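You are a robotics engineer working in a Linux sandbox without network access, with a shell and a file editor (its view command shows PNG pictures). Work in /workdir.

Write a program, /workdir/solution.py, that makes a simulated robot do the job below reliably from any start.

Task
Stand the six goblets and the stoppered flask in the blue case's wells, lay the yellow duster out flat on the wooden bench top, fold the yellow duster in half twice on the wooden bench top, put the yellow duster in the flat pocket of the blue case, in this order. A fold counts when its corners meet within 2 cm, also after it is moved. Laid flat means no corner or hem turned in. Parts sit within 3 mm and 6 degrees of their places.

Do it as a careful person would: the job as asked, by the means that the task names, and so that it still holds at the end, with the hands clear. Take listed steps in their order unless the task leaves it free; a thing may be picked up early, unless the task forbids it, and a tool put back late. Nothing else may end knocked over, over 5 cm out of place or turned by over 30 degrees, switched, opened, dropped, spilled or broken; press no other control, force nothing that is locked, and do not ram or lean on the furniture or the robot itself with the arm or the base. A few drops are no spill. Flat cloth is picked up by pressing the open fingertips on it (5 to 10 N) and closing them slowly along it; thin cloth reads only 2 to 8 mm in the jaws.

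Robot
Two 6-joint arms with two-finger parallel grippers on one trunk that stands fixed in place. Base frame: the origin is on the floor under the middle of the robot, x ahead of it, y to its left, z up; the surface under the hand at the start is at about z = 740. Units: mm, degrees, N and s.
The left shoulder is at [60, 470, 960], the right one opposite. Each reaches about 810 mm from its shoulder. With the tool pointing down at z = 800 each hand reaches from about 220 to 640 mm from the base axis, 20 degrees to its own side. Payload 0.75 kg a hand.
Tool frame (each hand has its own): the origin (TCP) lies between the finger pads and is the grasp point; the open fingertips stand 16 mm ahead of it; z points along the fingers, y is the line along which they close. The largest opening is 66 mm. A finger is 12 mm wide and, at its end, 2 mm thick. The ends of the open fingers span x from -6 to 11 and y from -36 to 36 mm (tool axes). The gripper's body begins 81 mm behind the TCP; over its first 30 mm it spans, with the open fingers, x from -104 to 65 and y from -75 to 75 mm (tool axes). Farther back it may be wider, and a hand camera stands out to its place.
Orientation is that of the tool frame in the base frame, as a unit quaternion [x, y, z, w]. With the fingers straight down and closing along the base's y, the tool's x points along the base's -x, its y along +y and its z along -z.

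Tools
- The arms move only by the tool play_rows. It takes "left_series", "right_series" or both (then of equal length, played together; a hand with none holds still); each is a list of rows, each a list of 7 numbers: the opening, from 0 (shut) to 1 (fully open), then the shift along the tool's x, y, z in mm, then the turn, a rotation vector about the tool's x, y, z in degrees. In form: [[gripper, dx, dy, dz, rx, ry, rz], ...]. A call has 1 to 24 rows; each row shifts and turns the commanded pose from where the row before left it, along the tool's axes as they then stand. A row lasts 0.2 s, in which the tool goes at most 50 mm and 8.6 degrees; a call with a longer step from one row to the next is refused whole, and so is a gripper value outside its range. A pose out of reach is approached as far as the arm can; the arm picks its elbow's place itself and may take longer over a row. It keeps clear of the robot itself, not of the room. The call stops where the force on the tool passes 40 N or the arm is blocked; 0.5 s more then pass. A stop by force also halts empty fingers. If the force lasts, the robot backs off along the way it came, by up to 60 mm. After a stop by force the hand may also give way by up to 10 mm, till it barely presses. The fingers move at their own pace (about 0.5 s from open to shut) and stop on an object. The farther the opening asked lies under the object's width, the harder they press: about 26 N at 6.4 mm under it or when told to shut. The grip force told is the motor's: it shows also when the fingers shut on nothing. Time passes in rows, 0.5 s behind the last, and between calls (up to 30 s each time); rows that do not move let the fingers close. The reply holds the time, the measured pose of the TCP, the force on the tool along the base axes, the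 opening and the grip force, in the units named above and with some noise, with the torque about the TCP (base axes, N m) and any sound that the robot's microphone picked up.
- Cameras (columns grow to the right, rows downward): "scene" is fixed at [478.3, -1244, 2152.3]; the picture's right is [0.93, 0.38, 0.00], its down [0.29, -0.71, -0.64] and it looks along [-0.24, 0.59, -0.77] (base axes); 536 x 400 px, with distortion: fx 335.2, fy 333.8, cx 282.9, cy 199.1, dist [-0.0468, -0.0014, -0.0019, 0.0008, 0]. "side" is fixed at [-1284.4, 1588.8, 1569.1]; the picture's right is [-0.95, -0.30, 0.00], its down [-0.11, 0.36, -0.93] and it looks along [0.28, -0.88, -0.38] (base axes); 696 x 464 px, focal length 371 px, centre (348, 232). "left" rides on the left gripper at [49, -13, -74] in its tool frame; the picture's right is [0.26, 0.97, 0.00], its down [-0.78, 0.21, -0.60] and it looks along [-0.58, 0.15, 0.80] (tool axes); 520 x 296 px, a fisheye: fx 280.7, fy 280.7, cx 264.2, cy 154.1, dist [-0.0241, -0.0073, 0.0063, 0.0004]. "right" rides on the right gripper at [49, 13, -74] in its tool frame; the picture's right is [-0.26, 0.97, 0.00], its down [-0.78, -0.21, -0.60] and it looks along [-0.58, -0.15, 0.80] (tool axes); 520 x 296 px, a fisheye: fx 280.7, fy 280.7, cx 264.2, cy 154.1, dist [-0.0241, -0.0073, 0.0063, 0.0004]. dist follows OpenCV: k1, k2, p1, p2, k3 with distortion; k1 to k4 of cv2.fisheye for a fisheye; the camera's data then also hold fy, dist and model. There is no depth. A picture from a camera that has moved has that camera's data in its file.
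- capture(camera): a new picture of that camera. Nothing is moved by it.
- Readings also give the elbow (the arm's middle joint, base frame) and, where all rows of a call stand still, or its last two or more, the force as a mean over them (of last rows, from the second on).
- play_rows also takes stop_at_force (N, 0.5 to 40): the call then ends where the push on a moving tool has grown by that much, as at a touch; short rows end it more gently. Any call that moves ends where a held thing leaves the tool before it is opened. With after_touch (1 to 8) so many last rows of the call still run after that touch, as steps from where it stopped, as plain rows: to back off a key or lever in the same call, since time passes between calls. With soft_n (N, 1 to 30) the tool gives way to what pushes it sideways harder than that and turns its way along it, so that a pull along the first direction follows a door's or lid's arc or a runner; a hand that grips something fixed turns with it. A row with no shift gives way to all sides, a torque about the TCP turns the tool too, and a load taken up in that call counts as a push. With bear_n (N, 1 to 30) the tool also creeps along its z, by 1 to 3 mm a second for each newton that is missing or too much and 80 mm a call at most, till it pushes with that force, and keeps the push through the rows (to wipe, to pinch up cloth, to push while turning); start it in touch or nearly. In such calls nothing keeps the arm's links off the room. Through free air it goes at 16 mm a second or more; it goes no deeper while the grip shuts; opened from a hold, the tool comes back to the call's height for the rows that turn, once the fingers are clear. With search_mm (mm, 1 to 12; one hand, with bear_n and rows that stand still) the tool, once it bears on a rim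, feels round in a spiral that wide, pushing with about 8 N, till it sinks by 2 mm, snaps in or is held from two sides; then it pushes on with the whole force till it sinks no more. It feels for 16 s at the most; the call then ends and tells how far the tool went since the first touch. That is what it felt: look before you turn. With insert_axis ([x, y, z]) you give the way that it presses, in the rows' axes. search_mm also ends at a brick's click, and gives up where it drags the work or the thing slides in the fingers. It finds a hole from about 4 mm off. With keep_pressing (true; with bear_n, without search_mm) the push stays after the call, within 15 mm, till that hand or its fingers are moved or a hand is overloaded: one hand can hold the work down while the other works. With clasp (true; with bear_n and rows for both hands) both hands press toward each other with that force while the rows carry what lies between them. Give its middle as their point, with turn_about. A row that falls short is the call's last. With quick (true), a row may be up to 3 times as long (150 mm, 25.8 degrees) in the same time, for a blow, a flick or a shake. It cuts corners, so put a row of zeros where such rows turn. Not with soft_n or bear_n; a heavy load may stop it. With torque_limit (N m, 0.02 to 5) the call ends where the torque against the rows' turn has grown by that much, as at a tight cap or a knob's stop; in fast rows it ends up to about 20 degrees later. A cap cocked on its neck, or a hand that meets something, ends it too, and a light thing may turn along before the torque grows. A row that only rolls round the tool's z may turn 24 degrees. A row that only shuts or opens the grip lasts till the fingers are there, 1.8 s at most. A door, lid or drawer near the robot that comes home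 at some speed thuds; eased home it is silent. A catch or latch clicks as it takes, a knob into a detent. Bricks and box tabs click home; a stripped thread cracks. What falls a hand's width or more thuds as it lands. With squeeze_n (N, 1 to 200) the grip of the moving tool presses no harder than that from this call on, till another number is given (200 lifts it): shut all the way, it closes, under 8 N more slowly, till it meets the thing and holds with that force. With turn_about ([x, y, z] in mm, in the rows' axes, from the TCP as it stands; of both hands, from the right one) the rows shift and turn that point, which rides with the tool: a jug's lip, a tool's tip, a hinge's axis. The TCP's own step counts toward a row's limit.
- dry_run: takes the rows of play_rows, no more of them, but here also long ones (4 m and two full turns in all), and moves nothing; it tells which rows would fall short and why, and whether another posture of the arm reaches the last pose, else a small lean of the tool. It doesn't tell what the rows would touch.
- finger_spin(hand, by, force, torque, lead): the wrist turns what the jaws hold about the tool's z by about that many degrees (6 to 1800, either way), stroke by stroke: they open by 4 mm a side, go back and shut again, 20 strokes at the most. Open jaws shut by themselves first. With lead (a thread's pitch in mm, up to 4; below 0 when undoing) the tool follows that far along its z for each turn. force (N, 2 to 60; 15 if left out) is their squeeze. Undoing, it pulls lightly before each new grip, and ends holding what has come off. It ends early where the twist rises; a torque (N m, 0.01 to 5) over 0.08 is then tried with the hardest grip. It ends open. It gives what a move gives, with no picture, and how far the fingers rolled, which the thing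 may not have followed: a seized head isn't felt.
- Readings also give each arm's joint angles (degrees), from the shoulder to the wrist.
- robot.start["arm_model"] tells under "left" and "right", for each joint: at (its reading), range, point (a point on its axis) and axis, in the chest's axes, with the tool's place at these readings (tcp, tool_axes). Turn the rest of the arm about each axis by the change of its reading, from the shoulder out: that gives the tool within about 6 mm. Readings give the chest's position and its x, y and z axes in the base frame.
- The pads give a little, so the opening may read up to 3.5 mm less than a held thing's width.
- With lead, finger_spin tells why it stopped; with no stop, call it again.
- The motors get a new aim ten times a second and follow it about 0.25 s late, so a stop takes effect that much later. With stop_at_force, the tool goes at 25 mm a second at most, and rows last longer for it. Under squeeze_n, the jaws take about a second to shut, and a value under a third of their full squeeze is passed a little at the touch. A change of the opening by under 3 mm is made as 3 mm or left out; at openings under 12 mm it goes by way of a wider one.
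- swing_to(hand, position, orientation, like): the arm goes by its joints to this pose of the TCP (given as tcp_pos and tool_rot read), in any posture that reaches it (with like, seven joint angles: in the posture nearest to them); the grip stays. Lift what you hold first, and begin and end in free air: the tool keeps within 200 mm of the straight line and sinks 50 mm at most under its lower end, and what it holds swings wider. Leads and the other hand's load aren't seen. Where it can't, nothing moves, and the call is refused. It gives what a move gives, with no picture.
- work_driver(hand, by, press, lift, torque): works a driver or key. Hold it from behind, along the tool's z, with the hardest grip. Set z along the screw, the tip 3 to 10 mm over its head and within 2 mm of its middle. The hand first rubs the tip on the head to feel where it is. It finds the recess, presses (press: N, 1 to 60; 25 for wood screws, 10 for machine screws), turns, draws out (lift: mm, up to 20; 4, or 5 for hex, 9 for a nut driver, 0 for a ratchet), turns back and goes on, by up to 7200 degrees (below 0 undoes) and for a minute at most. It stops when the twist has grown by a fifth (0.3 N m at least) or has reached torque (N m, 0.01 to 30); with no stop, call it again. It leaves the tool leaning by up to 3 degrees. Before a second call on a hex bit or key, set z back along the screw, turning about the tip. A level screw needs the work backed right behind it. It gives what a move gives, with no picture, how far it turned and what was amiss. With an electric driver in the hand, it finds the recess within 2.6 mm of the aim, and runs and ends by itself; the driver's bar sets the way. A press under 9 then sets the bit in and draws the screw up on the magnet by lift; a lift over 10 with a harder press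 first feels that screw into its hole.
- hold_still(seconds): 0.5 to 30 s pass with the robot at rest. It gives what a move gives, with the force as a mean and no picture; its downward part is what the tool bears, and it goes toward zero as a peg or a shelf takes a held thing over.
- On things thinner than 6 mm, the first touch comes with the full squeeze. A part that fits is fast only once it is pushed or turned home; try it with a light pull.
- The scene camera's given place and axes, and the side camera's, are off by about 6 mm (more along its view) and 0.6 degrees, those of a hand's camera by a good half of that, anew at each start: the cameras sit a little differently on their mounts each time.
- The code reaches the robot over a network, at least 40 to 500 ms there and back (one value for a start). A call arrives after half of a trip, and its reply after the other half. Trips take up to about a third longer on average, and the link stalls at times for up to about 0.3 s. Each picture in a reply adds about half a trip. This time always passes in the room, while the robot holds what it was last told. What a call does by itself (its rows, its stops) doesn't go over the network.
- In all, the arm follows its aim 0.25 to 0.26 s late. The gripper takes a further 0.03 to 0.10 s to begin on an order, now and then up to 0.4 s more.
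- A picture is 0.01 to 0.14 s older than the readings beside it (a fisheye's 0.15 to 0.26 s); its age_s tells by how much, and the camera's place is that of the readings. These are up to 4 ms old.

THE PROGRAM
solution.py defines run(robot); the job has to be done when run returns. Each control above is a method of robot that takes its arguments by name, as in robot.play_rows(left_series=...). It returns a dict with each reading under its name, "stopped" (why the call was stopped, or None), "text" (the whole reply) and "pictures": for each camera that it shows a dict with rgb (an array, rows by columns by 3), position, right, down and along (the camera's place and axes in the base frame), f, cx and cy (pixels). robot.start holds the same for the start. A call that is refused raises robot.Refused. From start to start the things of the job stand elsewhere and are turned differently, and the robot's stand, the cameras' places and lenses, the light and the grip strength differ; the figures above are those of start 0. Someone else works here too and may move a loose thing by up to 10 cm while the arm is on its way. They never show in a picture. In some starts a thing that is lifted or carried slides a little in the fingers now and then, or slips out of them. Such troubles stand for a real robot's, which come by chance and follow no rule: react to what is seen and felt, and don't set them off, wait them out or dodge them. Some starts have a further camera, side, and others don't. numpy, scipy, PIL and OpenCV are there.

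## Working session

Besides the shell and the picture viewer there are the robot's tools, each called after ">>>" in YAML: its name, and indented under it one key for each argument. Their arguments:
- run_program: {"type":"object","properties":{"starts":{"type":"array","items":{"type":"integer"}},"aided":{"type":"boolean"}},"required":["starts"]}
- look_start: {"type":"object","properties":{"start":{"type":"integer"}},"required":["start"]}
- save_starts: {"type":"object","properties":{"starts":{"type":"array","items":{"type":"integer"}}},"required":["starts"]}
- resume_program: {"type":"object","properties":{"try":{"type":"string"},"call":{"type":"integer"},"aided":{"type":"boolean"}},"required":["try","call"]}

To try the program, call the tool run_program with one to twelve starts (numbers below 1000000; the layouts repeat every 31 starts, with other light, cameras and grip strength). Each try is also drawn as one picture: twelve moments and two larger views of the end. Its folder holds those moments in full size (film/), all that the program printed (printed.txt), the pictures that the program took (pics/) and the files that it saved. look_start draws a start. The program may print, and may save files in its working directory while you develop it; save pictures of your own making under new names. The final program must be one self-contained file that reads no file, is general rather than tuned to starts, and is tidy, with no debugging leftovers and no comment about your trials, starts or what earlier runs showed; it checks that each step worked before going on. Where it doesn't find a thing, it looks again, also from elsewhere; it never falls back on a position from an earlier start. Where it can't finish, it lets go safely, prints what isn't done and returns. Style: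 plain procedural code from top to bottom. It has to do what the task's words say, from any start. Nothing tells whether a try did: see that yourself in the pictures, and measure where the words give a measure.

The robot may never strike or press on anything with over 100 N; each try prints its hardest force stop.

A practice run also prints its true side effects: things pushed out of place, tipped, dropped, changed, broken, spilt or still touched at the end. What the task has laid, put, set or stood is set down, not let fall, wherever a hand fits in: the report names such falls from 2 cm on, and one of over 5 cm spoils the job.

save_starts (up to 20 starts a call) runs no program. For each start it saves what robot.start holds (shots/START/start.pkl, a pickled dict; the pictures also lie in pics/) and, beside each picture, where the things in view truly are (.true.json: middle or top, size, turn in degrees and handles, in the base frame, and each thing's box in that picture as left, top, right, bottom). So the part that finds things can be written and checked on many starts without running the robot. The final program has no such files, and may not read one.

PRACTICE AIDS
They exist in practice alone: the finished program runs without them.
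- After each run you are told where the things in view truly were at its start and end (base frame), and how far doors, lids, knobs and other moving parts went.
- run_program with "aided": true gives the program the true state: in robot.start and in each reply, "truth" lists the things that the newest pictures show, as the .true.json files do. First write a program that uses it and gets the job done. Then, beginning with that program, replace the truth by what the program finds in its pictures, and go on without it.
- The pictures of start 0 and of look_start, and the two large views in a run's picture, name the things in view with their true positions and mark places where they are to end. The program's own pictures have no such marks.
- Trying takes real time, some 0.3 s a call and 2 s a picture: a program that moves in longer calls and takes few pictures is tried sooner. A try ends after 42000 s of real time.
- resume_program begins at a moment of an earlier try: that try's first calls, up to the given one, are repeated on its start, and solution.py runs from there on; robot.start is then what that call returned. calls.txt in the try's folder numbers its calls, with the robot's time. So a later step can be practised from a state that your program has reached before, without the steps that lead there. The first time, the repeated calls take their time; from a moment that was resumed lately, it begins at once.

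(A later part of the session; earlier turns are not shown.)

>>> run_program:
  starts: [200,202,204,209,211,66,72,130,3,208,210,206]
  aided: true

```text
start 200: the program ran to its end; ended at 1903 s after 940 calls; force stops 0; side effects: none; picture: runs/102_start200/film.png
truly, at the start (base frame, mm): small goblet middle [320.0, -225.0, 782.0], turned -90.0 degrees; small goblet middle [308.0, -347.0, 782.0], turned -51.0 degrees; small goblet middle [453.0, -279.0, 782.0], turned -154.0 degrees; small goblet middle [379.0, -278.0, 782.0], turned 48.0 degrees; small goblet middle [460.0, -225.0, 782.0], turned -90.0 degrees; small goblet middle [492.0, -338.0, 782.0], turned 10.0 degrees; engraved flask middle [555.0, -225.0, 805.0], turned -90.0 degrees; yellow duster middle [581.0, 344.0, 757.0], its own corners [[504.0, 335.0, 741.0], [515.0, 412.0, 741.0], [668.0, 326.0, 741.0], [557.0, 255.0, 741.0]], 27% lying open; wooden bench top top [630.0, 60.0, 740.0], turned 90.0 degrees; flat pocket of the blue case top [384.0, -67.0, 756.0], turned 90.0 degrees; goblet set board middle [445.0, -160.0, 753.0], turned -90.0 degrees; blue presentation case middle [445.0, -67.0, 767.0], turned -90.0 degrees
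truly, at the end (base frame, mm): small goblet middle [558.0, -143.0, 798.0], turned -102.0 degrees; small goblet middle [501.0, -96.0, 798.0], turned -3.0 degrees; small goblet middle [560.0, 0.0, 798.0], turned 130.0 degrees; small goblet middle [501.0, -47.0, 798.0], turned 36.0 degrees; small goblet middle [501.0, -144.0, 798.0], turned 138.0 degrees; small goblet middle [502.0, 0.0, 798.0], turned -3.0 degrees; engraved flask middle [559.0, -72.0, 821.0], turned -74.0 degrees; yellow duster middle [452.0, 256.0, 754.0], its own corners [[377.0, 297.0, 745.0], [337.0, 239.0, 741.0], [495.0, 337.0, 744.0], [498.0, 366.0, 741.0]], 31% lying open; wooden bench top top [630.0, 60.0, 740.0], turned 90.0 degrees; flat pocket of the blue case top [380.0, -71.0, 756.0], turned 90.0 degrees; goblet set board middle [445.0, -160.0, 753.0], turned -90.0 degrees
  673 s: The duster covers 27 % of its size and is taken up.
 1196 s: The duster lies flat.
k")
                      ^^^^^^^^^^^^^^^^^^^^^^^^^^^^^^
SystemError: dev clock

start 202: the program ran to its end; ended at 1901 s after 886 calls; force stops 0; side effects: duster is still touched; picture: runs/102_start202/film.png
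truly, at the start (base frame, mm): small goblet middle [444.0, -322.0, 782.0], turned 34.0 degrees; small goblet middle [391.0, -229.0, 782.0], turned -171.0 degrees; small goblet middle [375.0, -328.0, 782.0], turned 80.0 degrees; small goblet middle [320.0, -256.0, 782.0], turned -79.0 degrees; small goblet middle [518.0, -271.0, 782.0], turned 134.0 degrees; small goblet middle [511.0, -342.0, 782.0], turned -73.0 degrees; engraved flask middle [589.0, -266.0, 805.0], turned 70.0 degrees; flask stopper middle [574.0, -347.0, 771.0], turned -56.0 degrees; yellow duster middle [492.0, 280.0, 758.0], its own corners [[404.0, 207.0, 741.0], [416.0, 283.0, 751.0], [588.0, 340.0, 741.0], [541.0, 210.0, 741.0]], 26% lying open; wooden bench top top [630.0, 60.0, 740.0], turned 90.0 degrees; flat pocket of the blue case top [385.0, -67.0, 756.0], turned 90.0 degrees; blue presentation case middle [445.0, -67.0, 767.0], turned -90.0 degrees; goblet set board middle [445.0, -160.0, 753.0], turned -90.0 degrees
truly, at the end (base frame, mm): small goblet middle [560.0, -141.0, 798.0], turned 48.0 degrees; small goblet middle [502.0, 3.0, 798.0], turned -117.0 degrees; small goblet middle [502.0, -93.0, 798.0], turned 116.0 degrees; small goblet middle [501.0, -141.0, 798.0], turned -1.0 degrees; small goblet middle [560.0, 3.0, 798.0], turned -130.0 degrees; small goblet middle [501.0, -45.0, 798.0], turned -25.0 degrees; engraved flask middle [559.0, -70.0, 821.0], turned 81.0 degrees; flask stopper middle [559.0, -70.0, 882.0], turned 25.0 degrees; yellow duster middle [349.0, 192.0, 974.0], its own corners [[335.0, 65.0, 1088.0], [314.0, 302.0, 1051.0], [322.0, 302.0, 830.0], [310.0, 79.0, 879.0]], 13% lying open; wooden bench top top [630.0, 60.0, 740.0], turned 90.0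 degrees; flat pocket of the blue case top [381.0, -69.0, 756.0], turned 90.0 degrees; blue presentation case middle [441.0, -69.0, 767.0], turned -90.0 degrees; goblet set board middle [445.0, -160.0, 753.0], turned -90.0 degrees
  491 s: The duster covers 27 % of its size and is taken up.
  770 s: The duster lies flat.
  849 s: The duster is begun again: the corners do not meet after the first fold.
  863 s: The duster covers 51 % of its size and is taken up.
 1096 s: The duster lies flat.
 1183 s: The duster is begun again: its halves came out unequal.
 1206 s: The duster lies flat.
 1459 s: The duster is begun again: a corner has flopped over in the second fold.
 1475 s: The duster covers 26 % of its size and is taken up.
k")
                      ^^^^^^^^^^^^^^^^^^^^^^^^^^^^^^
SystemError: dev clock

start 204: the program ran to its end; ended at 1901 s after 887 calls; force stops 0; side effects: none; picture: runs/102_start204/film.png
truly, at the start (base frame, mm): small goblet middle [298.0, -248.0, 782.0], turned 56.0 degrees; small goblet middle [307.0, -323.0, 782.0], turned -78.0 degrees; small goblet middle [387.0, -240.0, 782.0], turned -15.0 degrees; small goblet middle [444.0, -321.0, 782.0], turned 135.0 degrees; small goblet middle [489.0, -226.0, 782.0], turned -157.0 degrees; small goblet middle [505.0, -344.0, 782.0], turned 81.0 degrees; engraved flask middle [555.0, -225.0, 805.0], turned -90.0 degrees; flask stopper middle [393.0, -291.0, 771.0], turned 175.0 degrees; yellow duster middle [559.0, 330.0, 756.0], its own corners [[503.0, 268.0, 741.0], [489.0, 330.0, 764.0], [647.0, 434.0, 744.0], [627.0, 276.0, 741.0]], 27% lying open; wooden bench top top [630.0, 60.0, 740.0], turned 90.0 degrees; flat pocket of the blue case top [385.0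, -67.0, 756.0], turned 90.0 degrees; goblet set board middle [445.0, -160.0, 753.0], turned -90.0 degrees; blue presentation case middle [445.0, -67.0, 767.0], turned -90.0 degrees; goblet set leaflet middle [768.0, -171.0, 873.0], turned -95.0 degrees
truly, at the end (base frame, mm): small goblet middle [508.0, -138.0, 798.0], turned 24.0 degrees; small goblet middle [508.0, -90.0, 798.0], turned -41.0 degrees; small goblet middle [508.0, 6.0, 798.0], turned -52.0 degrees; small goblet middle [565.0, -138.0, 798.0], turned 147.0 degrees; small goblet middle [566.0, 6.0, 798.0], turned -74.0 degrees; small goblet middle [508.0, -42.0, 798.0], turned 134.0 degrees; engraved flask middle [565.0, -67.0, 821.0], turned -77.0 degrees; flask stopper middle [564.0, -67.0, 884.0], turned 141.0 degrees; yellow duster middle [369.0, 474.0, 743.0], its own corners [[430.0, 402.0, 741.0], [432.0, 409.0, 742.0], [427.0, 403.0, 743.0], [430.0, 416.0, 744.0]], 27% lying open; wooden bench top top [630.0, 60.0, 740.0], turned 90.0 degrees; flat pocket of the blue case top [387.0, -66.0, 756.0], turned 90.0 degrees; blue presentation case middle [447.0, -66.0, 767.0], turned -90.0 degrees; goblet set board middle [445.0, -160.0, 753.0], turned -90.0 degrees; goblet set leaflet middle [768.0, -171.0, 873.0], turned -95.0 degrees
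  530 s: The duster covers 27 % of its size and is taken up.
  780 s: The duster lies flat.
 1692 s: The duster lies flat.
k")
                      ^^^^^^^^^^^^^^^^^^^^^^^^^^^^^^
SystemError: dev clock

start 209: the program ran to its end; ended at 1909 s after 1025 calls; force stops 0; side effects: duster is still touched; picture: runs/102_start209/film.png
truly, at the start (base frame, mm): small goblet middle [308.0, -163.0, 782.0], turned -138.0 degrees; small goblet middle [304.0, -231.0, 782.0], turned -11.0 degrees; small goblet middle [390.0, -175.0, 782.0], turned -90.0 degrees; small goblet middle [402.0, -263.0, 782.0], turned -86.0 degrees; small goblet middle [514.0, -301.0, 782.0], turned 150.0 degrees; small goblet middle [479.0, -202.0, 782.0], turned 12.0 degrees; engraved flask middle [555.0, -175.0, 805.0], turned -90.0 degrees; flask stopper middle [490.0, -248.0, 771.0], turned -112.0 degrees; yellow duster middle [575.0, 370.0, 756.0], its own corners [[528.0, 309.0, 741.0], [482.0, 365.0, 745.0], [655.0, 431.0, 741.0], [628.0, 291.0, 741.0]], 27% lying open; wooden bench top top [630.0, 110.0, 740.0], turned 90.0 degrees; flat pocket of the blue case top [384.0, -17.0, 756.0], turned 90.0 degrees; blue presentation case middle [445.0, -17.0, 767.0], turned -90.0 degrees; goblet set board middle [445.0, -110.0, 753.0], turned -90.0 degrees
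truly, at the end (base frame, mm): small goblet middle [504.0, -89.0, 798.0], turned -175.0 degrees; small goblet middle [505.0, -41.0, 798.0], turned -44.0 degrees; small goblet middle [505.0, 55.0, 798.0], turned -174.0 degrees; small goblet middle [563.0, -89.0, 798.0], turned -122.0 degrees; small goblet middle [505.0, 6.0, 798.0], turned 152.0 degrees; small goblet middle [563.0, 54.0, 798.0], turned 133.0 degrees; engraved flask middle [562.0, -18.0, 821.0], turned -80.0 degrees; flask stopper middle [562.0, -19.0, 883.0], turned -140.0 degrees; yellow duster middle [394.0, -10.0, 1262.0], its own corners [[431.0, -1.0, 1089.0], [427.0, 24.0, 1202.0], [361.0, -50.0, 1418.0], [329.0, -51.0, 1213.0]], 11% lying open; wooden bench top top [630.0, 110.0, 740.0], turned 90.0 degrees; flat pocket of the blue case top [384.0, -18.0, 756.0], turned 90.0 degrees; blue presentation case middle [444.0, -18.0, 767.0], turned -90.0 degrees; goblet set board middle [445.0, -110.0, 753.0], turned -90.0 degrees
truly, parts that move: brown carton front bottom flap turns from 90 (shut) to 0 (open) degrees: 0 at the start, 0 to 0 on the way, 0 at the end; brown carton left bottom flap turns from 90 (shut) to 0 (open) degrees: 0 at the start, 0 to 0 on the way, 0 at the end
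  409 s: The duster covers 27 % of its size and is taken up.
  777 s: The duster lies flat.
 1155 s: The duster is begun again: it does not lie neatly in the pocket.
 1188 s: The duster covers 26 % of its size and is taken up.
 1725 s: The duster lies flat.
 1807 s: The duster is begun again: the corners do not meet after the first fold.
 1819 s: The duster covers 51 % of its size and is taken up.
k")
                      ^^^^^^^^^^^^^^^^^^^^^^^^^^^^^^
SystemError: dev clock

start 211: the program ran to its end; ended at 1904 s after 842 calls; force stops 0; side effects: duster is still touched; picture: runs/102_start211/film.png
truly, at the start (base frame, mm): small goblet middle [320.0, -225.0, 782.0], turned -90.0 degrees; small goblet middle [320.0, -310.0, 782.0], turned -90.0 degrees; small goblet middle [430.0, -221.0, 782.0], turned -3.0 degrees; small goblet middle [380.0, -281.0, 782.0], turned -38.0 degrees; small goblet middle [483.0, -236.0, 782.0], turned 95.0 degrees; small goblet middle [529.0, -311.0, 782.0], turned 175.0 degrees; engraved flask middle [555.0, -225.0, 805.0], turned -90.0 degrees; flask stopper middle [379.0, -346.0, 771.0], turned 131.0 degrees; yellow duster middle [594.0, 249.0, 756.0], its own corners [[493.0, 237.0, 741.0], [541.0, 292.0, 756.0], [694.0, 274.0, 741.0], [602.0, 157.0, 741.0]], 27% lying open; wooden bench top top [630.0, 60.0, 740.0], turned 90.0 degrees; flat pocket of the blue case top [384.0, -67.0, 756.0], turned 90.0 degrees; goblet set board middle [445.0, -160.0, 753.0], turned -90.0 degrees; blue presentation case middle [445.0, -67.0, 767.0], turned -90.0 degrees; goblet set leaflet middle [769.0, -152.0, 873.0], turned -86.0 degrees
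truly, at the end (base frame, mm): small goblet middle [503.0, -93.0, 798.0], turned -66.0 degrees; small goblet middle [559.0, -141.0, 798.0], turned -90.0 degrees; small goblet middle [502.0, -45.0, 798.0], turned 21.0 degrees; small goblet middle [502.0, -140.0, 798.0], turned -63.0 degrees; small goblet middle [561.0, 3.0, 798.0], turned 167.0 degrees; small goblet middle [502.0, 3.0, 798.0], turned -162.0 degrees; engraved flask middle [560.0, -69.0, 821.0], turned -77.0 degrees; yellow duster middle [402.0, 78.0, 1309.0], its own corners [[366.0, 18.0, 1328.0], [396.0, 127.0, 1262.0], [409.0, 23.0, 1184.0], [426.0, 84.0, 1214.0]], 13% lying open; wooden bench top top [630.0, 60.0, 740.0], turned 90.0 degrees; flat pocket of the blue case top [382.0, -68.0, 756.0], turned 90.0 degrees
  502 s: The duster covers 25 % of its size and is taken up.
  822 s: The duster lies flat.
  927 s: The duster is begun again: the corners do not meet after the first fold.
  938 s: The duster covers 50 % of its size and is taken up.
 1242 s: The duster lies flat.
 1842 s: The duster covers 31 % of its size and is taken up.
k")
                      ^^^^^^^^^^^^^^^^^^^^^^^^^^^^^^
SystemError: dev clock

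start 66: the program ran to its end; ended at 1906 s after 967 calls; force stops 0; side effects: duster is still touched; picture: runs/102_start66/film.png
truly, at the start (base frame, mm): small goblet middle [295.0, -262.0, 782.0], turned -166.0 degrees; small goblet middle [303.0, -333.0, 782.0], turned -4.0 degrees; small goblet middle [498.0, -204.0, 782.0], turned -86.0 degrees; small goblet middle [410.0, -313.0, 782.0], turned 13.0 degrees; small goblet middle [443.0, -256.0, 782.0], turned 39.0 degrees; small goblet middle [549.0, -399.0, 756.0], turned -2.0 degrees; engraved flask middle [587.0, -225.0, 805.0], turned 38.0 degrees; flask stopper middle [487.0, -391.0, 751.0], turned 5.0 degrees; yellow duster middle [582.0, 328.0, 755.0], its own corners [[500.0, 244.0, 751.0], [493.0, 325.0, 741.0], [648.0, 372.0, 741.0], [619.0, 241.0, 741.0]], 29% lying open; wooden bench top top [630.0, 60.0, 740.0], turned 90.0 degrees; flat pocket of the blue case top [385.0, -67.0, 756.0], turned 90.0 degrees; goblet set board middle [445.0, -160.0, 753.0], turned -90.0 degrees; blue presentation case middle [445.0, -67.0, 767.0], turned -90.0 degrees
truly, at the end (base frame, mm): small goblet middle [558.0, -144.0, 798.0], turned -179.0 degrees; small goblet middle [501.0, -96.0, 798.0], turned 32.0 degrees; small goblet middle [559.0, 0.0, 798.0], turned -111.0 degrees; small goblet middle [501.0, -48.0, 798.0], turned 48.0 degrees; small goblet middle [501.0, 0.0, 798.0], turned 26.0 degrees; small goblet middle [501.0, -144.0, 798.0], turned -166.0 degrees; engraved flask middle [558.0, -73.0, 821.0], turned 51.0 degrees; flask stopper middle [557.0, -73.0, 882.0], turned 169.0 degrees; yellow duster middle [390.0, 238.0, 744.0], its own corners [[255.0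, 104.0, 741.0], [279.0, 378.0, 741.0], [499.0, 382.0, 741.0], [528.0, 109.0, 741.0]], 91% lying open; wooden bench top top [630.0, 60.0, 740.0], turned 90.0 degrees; flat pocket of the blue case top [380.0, -72.0, 756.0], turned 90.0 degrees; blue presentation case middle [440.0, -72.0, 767.0], turned -90.0 degrees; goblet set board middle [445.0, -160.0, 753.0], turned -90.0 degrees; label feeder middle [636.0, 430.0, 519.0], turned -90.0 degrees; order board middle [705.0, 430.0, 476.0], turned -90.0 degrees
  439 s: The duster covers 28 % of its size and is taken up.
  891 s: The duster lies flat.
  947 s: The duster is begun again: a pinch missed.
  996 s: The duster lies flat.
 1556 s: The duster lies flat.
 1630 s: The duster is begun again: its halves came out unequal.
 1675 s: The duster lies flat.
 1763 s: The duster is begun again: its halves came out unequal.
 1852 s: The duster lies flat.
k")
                      ^^^^^^^^^^^^^^^^^^^^^^^^^^^^^^
SystemError: dev clock

start 72: the program ran to its end; ended at 1901 s after 912 calls; force stops 0; side effects: duster is still touched; picture: runs/102_start72/film.png
truly, at the start (base frame, mm): small goblet middle [320.0, -225.0, 782.0], turned -90.0 degrees; small goblet middle [447.0, -221.0, 782.0], turned 29.0 degrees; small goblet middle [394.0, -347.0, 782.0], turned 39.0 degrees; small goblet middle [350.0, -282.0, 782.0], turned -166.0 degrees; small goblet middle [458.0, -311.0, 782.0], turned 89.0 degrees; small goblet middle [585.0, -356.0, 782.0], turned 30.0 degrees; engraved flask middle [550.0, -210.0, 805.0], turned 12.0 degrees; flask stopper middle [343.0, -353.0, 771.0], turned 18.0 degrees; yellow duster middle [537.0, 264.0, 760.0], its own corners [[469.0, 244.0, 741.0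], [479.0, 316.0, 743.0], [641.0, 262.0, 741.0], [564.0, 185.0, 741.0]], 22% lying open; wooden bench top top [630.0, 60.0, 740.0], turned 90.0 degrees; flat pocket of the blue case top [385.0, -67.0, 756.0], turned 90.0 degrees; goblet set board middle [445.0, -160.0, 753.0], turned -90.0 degrees; blue presentation case middle [445.0, -67.0, 767.0], turned -90.0 degrees
truly, at the end (base frame, mm): small goblet middle [501.0, -94.0, 798.0], turned -90.0 degrees; small goblet middle [559.0, 1.0, 798.0], turned -31.0 degrees; small goblet middle [558.0, -142.0, 798.0], turned 51.0 degrees; small goblet middle [501.0, -142.0, 798.0], turned -118.0 degrees; small goblet middle [501.0, -45.0, 798.0], turned 125.0 degrees; small goblet middle [502.0, 3.0, 798.0], turned 65.0 degrees; engraved flask middle [559.0, -70.0, 821.0], turned -8.0 degrees; flask stopper middle [558.0, -70.0, 884.0], turned -43.0 degrees; yellow duster middle [398.0, 221.0, 742.0], its own corners [[537.0, 92.0, 742.0], [525.0, 360.0, 741.0], [256.0, 352.0, 741.0], [284.0, 77.0, 741.0]], 96% lying open; wooden bench top top [630.0, 60.0, 740.0], turned 90.0 degrees; flat pocket of the blue case top [380.0, -69.0, 756.0], turned 90.0 degrees; blue presentation case middle [441.0, -70.0, 767.0], turned -90.0 degrees; goblet set board middle [445.0, -160.0, 753.0], turned -90.0 degrees; brown carton left bottom flap middle [615.0, 180.0, 479.0], turned to 0.0 degrees (shut 90.0, open 0.0); brown carton front bottom flap middle [611.0, 145.0, 472.0], turned to 0.0 degrees (shut 90.0, open 0.0)
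truly, parts that move: brown carton front bottom flap turns from 90 (shut) to 0 (open) degrees: 0 at the start, 0 to 0 on the way, 0 at the end; brown carton left bottom flap turns from 90 (shut) to 0 (open) degrees: 0 at the start, 0 to 0 on the way, 0 at the end; brown carton left wall turns from 90 (shut) to 0 (open) degrees: 2 at the start, 2 to 2 on the way, 2 at the end
  483 s: The duster covers 21 % of its size and is taken up.
  888 s: The duster lies flat.
 1716 s: The duster lies flat.
 1800 s: The duster is begun again: its halves came out unequal.
 1888 s: The duster lies flat.
k")
                      ^^^^^^^^^^^^^^^^^^^^^^^^^^^^^^
SystemError: dev clock

start 130: the program ran to its end; ended at 1906 s after 883 calls; force stops 0; side effects: duster is still touched; picture: runs/102_start130/film.png
truly, at the start (base frame, mm): small goblet middle [305.0, -215.0, 782.0], turned 35.0 degrees; small goblet middle [434.0, -258.0, 782.0], turned 167.0 degrees; small goblet middle [382.0, -232.0, 782.0], turned -2.0 degrees; small goblet middle [370.0, -295.0, 782.0], turned 82.0 degrees; small goblet middle [491.0, -251.0, 782.0], turned -58.0 degrees; small goblet middle [464.0, -328.0, 782.0], turned 11.0 degrees; engraved flask middle [555.0, -225.0, 805.0], turned -90.0 degrees; flask stopper middle [519.0, -349.0, 771.0], turned 167.0 degrees; yellow duster middle [562.0, 275.0, 756.0], its own corners [[466.0, 251.0, 741.0], [500.0, 303.0, 767.0], [662.0, 293.0, 741.0], [559.0, 191.0, 741.0]], 26% lying open; wooden bench top top [630.0, 60.0, 740.0], turned 90.0 degrees; flat pocket of the blue case top [384.0, -67.0, 756.0], turned 90.0 degrees; goblet set board middle [445.0, -160.0, 753.0], turned -90.0 degrees; blue presentation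 case middle [445.0, -67.0, 767.0], turned -90.0 degrees
truly, at the end (base frame, mm): small goblet middle [502.0, -94.0, 798.0], turned 59.0 degrees; small goblet middle [502.0, 2.0, 798.0], turned -134.0 degrees; small goblet middle [559.0, -142.0, 798.0], turned -2.0 degrees; small goblet middle [502.0, -142.0, 798.0], turned 163.0 degrees; small goblet middle [560.0, 2.0, 798.0], turned 3.0 degrees; small goblet middle [502.0, -46.0, 798.0], turned 47.0 degrees; engraved flask middle [559.0, -71.0, 821.0], turned -76.0 degrees; flask stopper middle [559.0, -71.0, 883.0], turned -134.0 degrees; yellow duster middle [416.0, 203.0, 752.0], its own corners [[421.0, 395.0, 741.0], [437.0, 249.0, 740.0], [428.0, 24.0, 826.0], [246.0, 184.0, 742.0]], 71% lying open; wooden bench top top [630.0, 60.0, 740.0], turned 90.0 degrees; flat pocket of the blue case top [381.0, -70.0, 756.0], turned 90.0 degrees; blue presentation case middle [441.0, -70.0, 767.0], turned -90.0 degrees; goblet set board middle [445.0, -160.0, 753.0], turned -90.0 degrees; goblet set leaflet middle [780.0, -170.0, 873.0], turned -90.0 degrees
  472 s: The duster covers 24 % of its size and is taken up.
  842 s: The duster lies flat.
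 1533 s: The duster lies flat.
 1612 s: The duster is begun again: its halves came out unequal.
 1645 s: The duster lies flat.
 1747 s: The duster is begun again: the corners do not meet after the first fold.
 1758 s: The duster covers 49 % of its size and is taken up.
k")
                      ^^^^^^^^^^^^^^^^^^^^^^^^^^^^^^
SystemError: dev clock

start 3: the program ran to its end; ended at 1907 s after 852 calls; force stops 0; side effects: duster is still touched; picture: runs/102_start3/film.png
truly, at the start (base frame, mm): small goblet middle [522.0, -309.0, 782.0], turned 81.0 degrees; small goblet middle [310.0, -241.0, 782.0], turned -147.0 degrees; small goblet middle [375.0, -161.0, 782.0], turned -26.0 degrees; small goblet middle [423.0, -244.0, 782.0], turned -159.0 degrees; small goblet middle [484.0, -172.0, 782.0], turned -30.0 degrees; small goblet middle [450.0, -302.0, 782.0], turned -76.0 degrees; engraved flask middle [555.0, -175.0, 805.0], turned -90.0 degrees; flask stopper middle [511.0, -257.0, 771.0], turned 36.0 degrees; yellow duster middle [518.0, 335.0, 757.0], its own corners [[425.0, 293.0, 741.0], [437.0, 372.0, 741.0], [604.0, 340.0, 741.0], [515.0, 242.0, 741.0]], 29% lying open; wooden bench top top [630.0, 110.0, 740.0], turned 90.0 degrees; flat pocket of the blue case top [384.0, -17.0, 756.0], turned 90.0 degrees; goblet set board middle [445.0, -110.0, 753.0], turned -90.0 degrees; blue presentation case middle [445.0, -17.0, 767.0], turned -90.0 degrees
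truly, at the end (base frame, mm): small goblet middle [504.0, 6.0, 798.0], turned 153.0 degrees; small goblet middle [504.0, -89.0, 798.0], turned -111.0 degrees; small goblet middle [504.0, 54.0, 798.0], turned 69.0 degrees; small goblet middle [561.0, -89.0, 798.0], turned 164.0 degrees; small goblet middle [563.0, 55.0, 798.0], turned 78.0 degrees; small goblet middle [504.0, -41.0, 798.0], turned -39.0 degrees; engraved flask middle [562.0, -18.0, 821.0], turned -101.0 degrees; yellow duster middle [350.0, 256.0, 979.0], its own corners [[336.0, 110.0, 1078.0], [320.0, 142.0, 860.0], [326.0, 390.0, 851.0], [329.0, 341.0, 1035.0]], 16% lying open; wooden bench top top [630.0, 110.0, 740.0], turned 90.0 degrees; flat pocket of the blue case top [383.0, -17.0, 756.0], turned 90.0 degrees; blue presentation case middle [444.0, -17.0, 767.0], turned -90.0 degrees; goblet set board middle [445.0, -110.0, 753.0], turned -90.0 degrees
truly, parts that move: brown carton front bottom flap turns from 90 (shut) to 0 (open) degrees: 0 at the start, 0 to 0 on the way, 0 at the end; brown carton left bottom flap turns from 90 (shut) to 0 (open) degrees: 0 at the start, 0 to 0 on the way, 0 at the end
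  504 s: The duster covers 28 % of its size and is taken up.
  750 s: The duster lies flat.
  893 s: The duster is begun again: the corners do not meet after the first fold.
  910 s: The duster covers 51 % of its size and is taken up.
 1544 s: The duster covers 45 % of its size and is taken up.
k")
                      ^^^^^^^^^^^^^^^^^^^^^^^^^^^^^^
SystemError: dev clock

start 208: the program ran to its end; ended at 1905 s after 834 calls; force stops 0; side effects: duster is still touched; picture: runs/102_start208/film.png
truly, at the start (base frame, mm): small goblet middle [320.0, -275.0, 782.0], turned -90.0 degrees; small goblet middle [355.0, -349.0, 782.0], turned -94.0 degrees; small goblet middle [428.0, -297.0, 782.0], turned 174.0 degrees; small goblet middle [543.0, -328.0, 782.0], turned -130.0 degrees; small goblet middle [584.0, -267.0, 782.0], turned -166.0 degrees; small goblet middle [465.0, -380.0, 782.0], turned -97.0 degrees; engraved flask middle [525.0, -264.0, 805.0], turned -180.0 degrees; flask stopper middle [524.0, -396.0, 771.0], turned -174.0 degrees; yellow duster middle [566.0, 229.0, 757.0], its own corners [[506.0, 160.0, 741.0], [489.0, 231.0, 760.0], [641.0, 290.0, 741.0], [592.0, 130.0, 747.0]], 31% lying open; wooden bench top top [630.0, 10.0, 740.0], turned 90.0 degrees; flat pocket of the blue case top [385.0, -117.0, 756.0], turned 90.0 degrees; goblet set board middle [445.0, -210.0, 753.0], turned -90.0 degrees; blue presentation case middle [445.0, -117.0, 767.0], turned -90.0 degrees
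truly, at the end (base frame, mm): small goblet middle [504.0, -191.0, 798.0], turned -42.0 degrees; small goblet middle [562.0, -190.0, 798.0], turned -94.0 degrees; small goblet middle [562.0, -47.0, 798.0], turned -126.0 degrees; small goblet middle [505.0, -143.0, 798.0], turned -22.0 degrees; small goblet middle [505.0, -94.0, 798.0], turned -106.0 degrees; small goblet middle [504.0, -46.0, 798.0], turned -73.0 degrees; engraved flask middle [563.0, -119.0, 821.0], turned -168.0 degrees; flask stopper middle [562.0, -120.0, 884.0], turned -153.0 degrees; yellow duster middle [324.0, 237.0, 748.0], its own corners [[370.0, 286.0, 757.0], [368.0, 287.0, 756.0], [363.0, 308.0, 746.0], [357.0, 308.0, 744.0]], 17% lying open; wooden bench top top [630.0, 10.0, 740.0], turned 90.0 degrees; flat pocket of the blue case top [384.0, -119.0, 756.0], turned 90.0 degrees; goblet set board middle [445.0, -210.0, 753.0], turned -90.0 degrees; blue presentation case middle [444.0, -119.0, 767.0], turned -90.0 degrees; label feeder middle [636.0, 380.0, 519.0], turned -90.0 degrees
  481 s: The duster covers 30 % of its size and is taken up.
  700 s: The duster lies flat.
 1563 s: The duster lies flat.
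k")
                      ^^^^^^^^^^^^^^^^^^^^^^^^^^^^^^
SystemError: dev clock

start 210: the program ran to its end; ended at 1942 s after 922 calls; force stops 0; side effects: duster is still touched; picture: runs/102_start210/film.png
truly, at the start (base frame, mm): small goblet middle [335.0, -293.0, 782.0], turned 47.0 degrees; small goblet middle [516.0, -243.0, 782.0], turned 160.0 degrees; small goblet middle [390.0, -175.0, 782.0], turned -90.0 degrees; small goblet middle [390.0, -260.0, 782.0], turned -90.0 degrees; small goblet middle [470.0, -154.0, 782.0], turned -14.0 degrees; small goblet middle [576.0, -353.0, 756.0], turned -1.0 degrees; engraved flask middle [544.0, -170.0, 805.0], turned 56.0 degrees; flask stopper middle [461.0, -287.0, 771.0], turned 161.0 degrees; yellow duster middle [486.0, 386.0, 758.0], its own corners [[388.0, 339.0, 746.0], [429.0, 398.0, 771.0], [577.0, 476.0, 741.0], [550.0, 327.0, 746.0]], 25% lying open; wooden bench top top [630.0, 110.0, 740.0], turned 90.0 degrees; flat pocket of the blue case top [385.0, -17.0, 756.0], turned 90.0 degrees; goblet set board middle [445.0, -110.0, 753.0], turned -90.0 degrees; blue presentation case middle [445.0, -17.0, 767.0], turned -90.0 degrees
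truly, at the end (base frame, mm): small goblet middle [504.0, -90.0, 798.0], turned 119.0 degrees; small goblet middle [505.0, 7.0, 798.0], turned -164.0 degrees; small goblet middle [562.0, -89.0, 798.0], turned -90.0 degrees; small goblet middle [505.0, -41.0, 798.0], turned -54.0 degrees; small goblet middle [505.0, 55.0, 798.0], turned 98.0 degrees; small goblet middle [563.0, 55.0, 798.0], turned 125.0 degrees; engraved flask middle [664.0, 45.0, 764.0], turned -88.0 degrees; flask stopper middle [461.0, -287.0, 771.0], turned 161.0 degrees; yellow duster middle [382.0, 3.0, 1325.0], its own corners [[396.0, 40.0, 1188.0], [335.0, 1.0, 1196.0], [363.0, -23.0, 1434.0], [346.0, -49.0, 1354.0]], 11% lying open; wooden bench top top [630.0, 110.0, 740.0], turned 90.0 degrees; flat pocket of the blue case top [384.0, -17.0, 756.0], turned 90.0 degrees
truly, parts that move: brown carton left bottom flap turns from 90 (shut) to 0 (open) degrees: 0 at the start, 0 to 0 on the way, 0 at the end
  802 s: The duster covers 24 % of its size and is taken up.
 1359 s: The duster lies flat.
 1401 s: The duster is begun again: the duster does not lie as it should.
 1433 s: The duster lies flat.
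k")
                      ^^^^^^^^^^^^^^^^^^^^^^^^^^^^^^
SystemError: dev clock

start 206: the program ran to its end; ended at 1910 s after 1005 calls; force stops 0; side effects: duster is still touched; picture: runs/102_start206/film.png
truly, at the start (base frame, mm): small goblet middle [324.0, -252.0, 782.0], turned 72.0 degrees; small goblet middle [294.0, -340.0, 782.0], turned 106.0 degrees; small goblet middle [414.0, -278.0, 782.0], turned -66.0 degrees; small goblet middle [513.0, -285.0, 782.0], turned -3.0 degrees; small goblet middle [460.0, -225.0, 782.0], turned -90.0 degrees; small goblet middle [387.0, -400.0, 756.0], turned 1.0 degrees; engraved flask middle [555.0, -225.0, 805.0], turned -90.0 degrees; flask stopper middle [506.0, -353.0, 771.0], turned -101.0 degrees; yellow duster middle [505.0, 269.0, 759.0], its own corners [[437.0, 207.0, 741.0], [421.0, 284.0, 757.0], [589.0, 306.0, 742.0], [516.0, 193.0, 741.0]], 24% lying open; wooden bench top top [630.0, 60.0, 740.0], turned 90.0 degrees; flat pocket of the blue case top [384.0, -67.0, 756.0], turned 90.0 degrees; goblet set board middle [445.0, -160.0, 753.0], turned -90.0 degrees; blue presentation case middle [445.0, -67.0, 767.0], turned -90.0 degrees; goblet set leaflet middle [783.0, -167.0, 873.0], turned -86.0 degrees
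truly, at the end (base frame, mm): small goblet middle [503.0, -94.0, 798.0], turned 108.0 degrees; small goblet middle [560.0, -142.0, 798.0], turned 47.0 degrees; small goblet middle [502.0, -46.0, 798.0], turned -65.0 degrees; small goblet middle [503.0, 1.0, 798.0], turned -11.0 degrees; small goblet middle [561.0, 2.0, 798.0], turned -126.0 degrees; small goblet middle [502.0, -143.0, 798.0], turned -178.0 degrees; engraved flask middle [560.0, -70.0, 821.0], turned -74.0 degrees; flask stopper middle [660.0, -68.0, 751.0], turned -85.0 degrees; yellow duster middle [329.0, 79.0, 983.0], its own corners [[344.0, 100.0, 806.0], [354.0, 123.0, 923.0], [317.0, 33.0, 1154.0], [333.0, 82.0, 950.0]], 11% lying open; wooden bench top top [630.0, 60.0, 740.0], turned 90.0 degrees; flat pocket of the blue case top [382.0, -70.0, 756.0], turned 90.0 degrees; blue presentation case middle [442.0, -70.0, 767.0], turned -90.0 degrees
  866 s: The duster covers 24 % of its size and is taken up.
 1415 s: The duster is begun again: it keeps hanging doubled.
 1444 s: The duster covers 31 % of its size and is taken up.
k")
                      ^^^^^^^^^^^^^^^^^^^^^^^^^^^^^^
SystemError: dev clock
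```

```bash
cd /workdir && ls runs | tail -15
```

```text
101_start209
101_start210
101_start211
102_start130
102_start200
102_start202
102_start204
102_start206
102_start208
102_start209
102_start210
102_start211
102_start3
102_start66
102_start72
```

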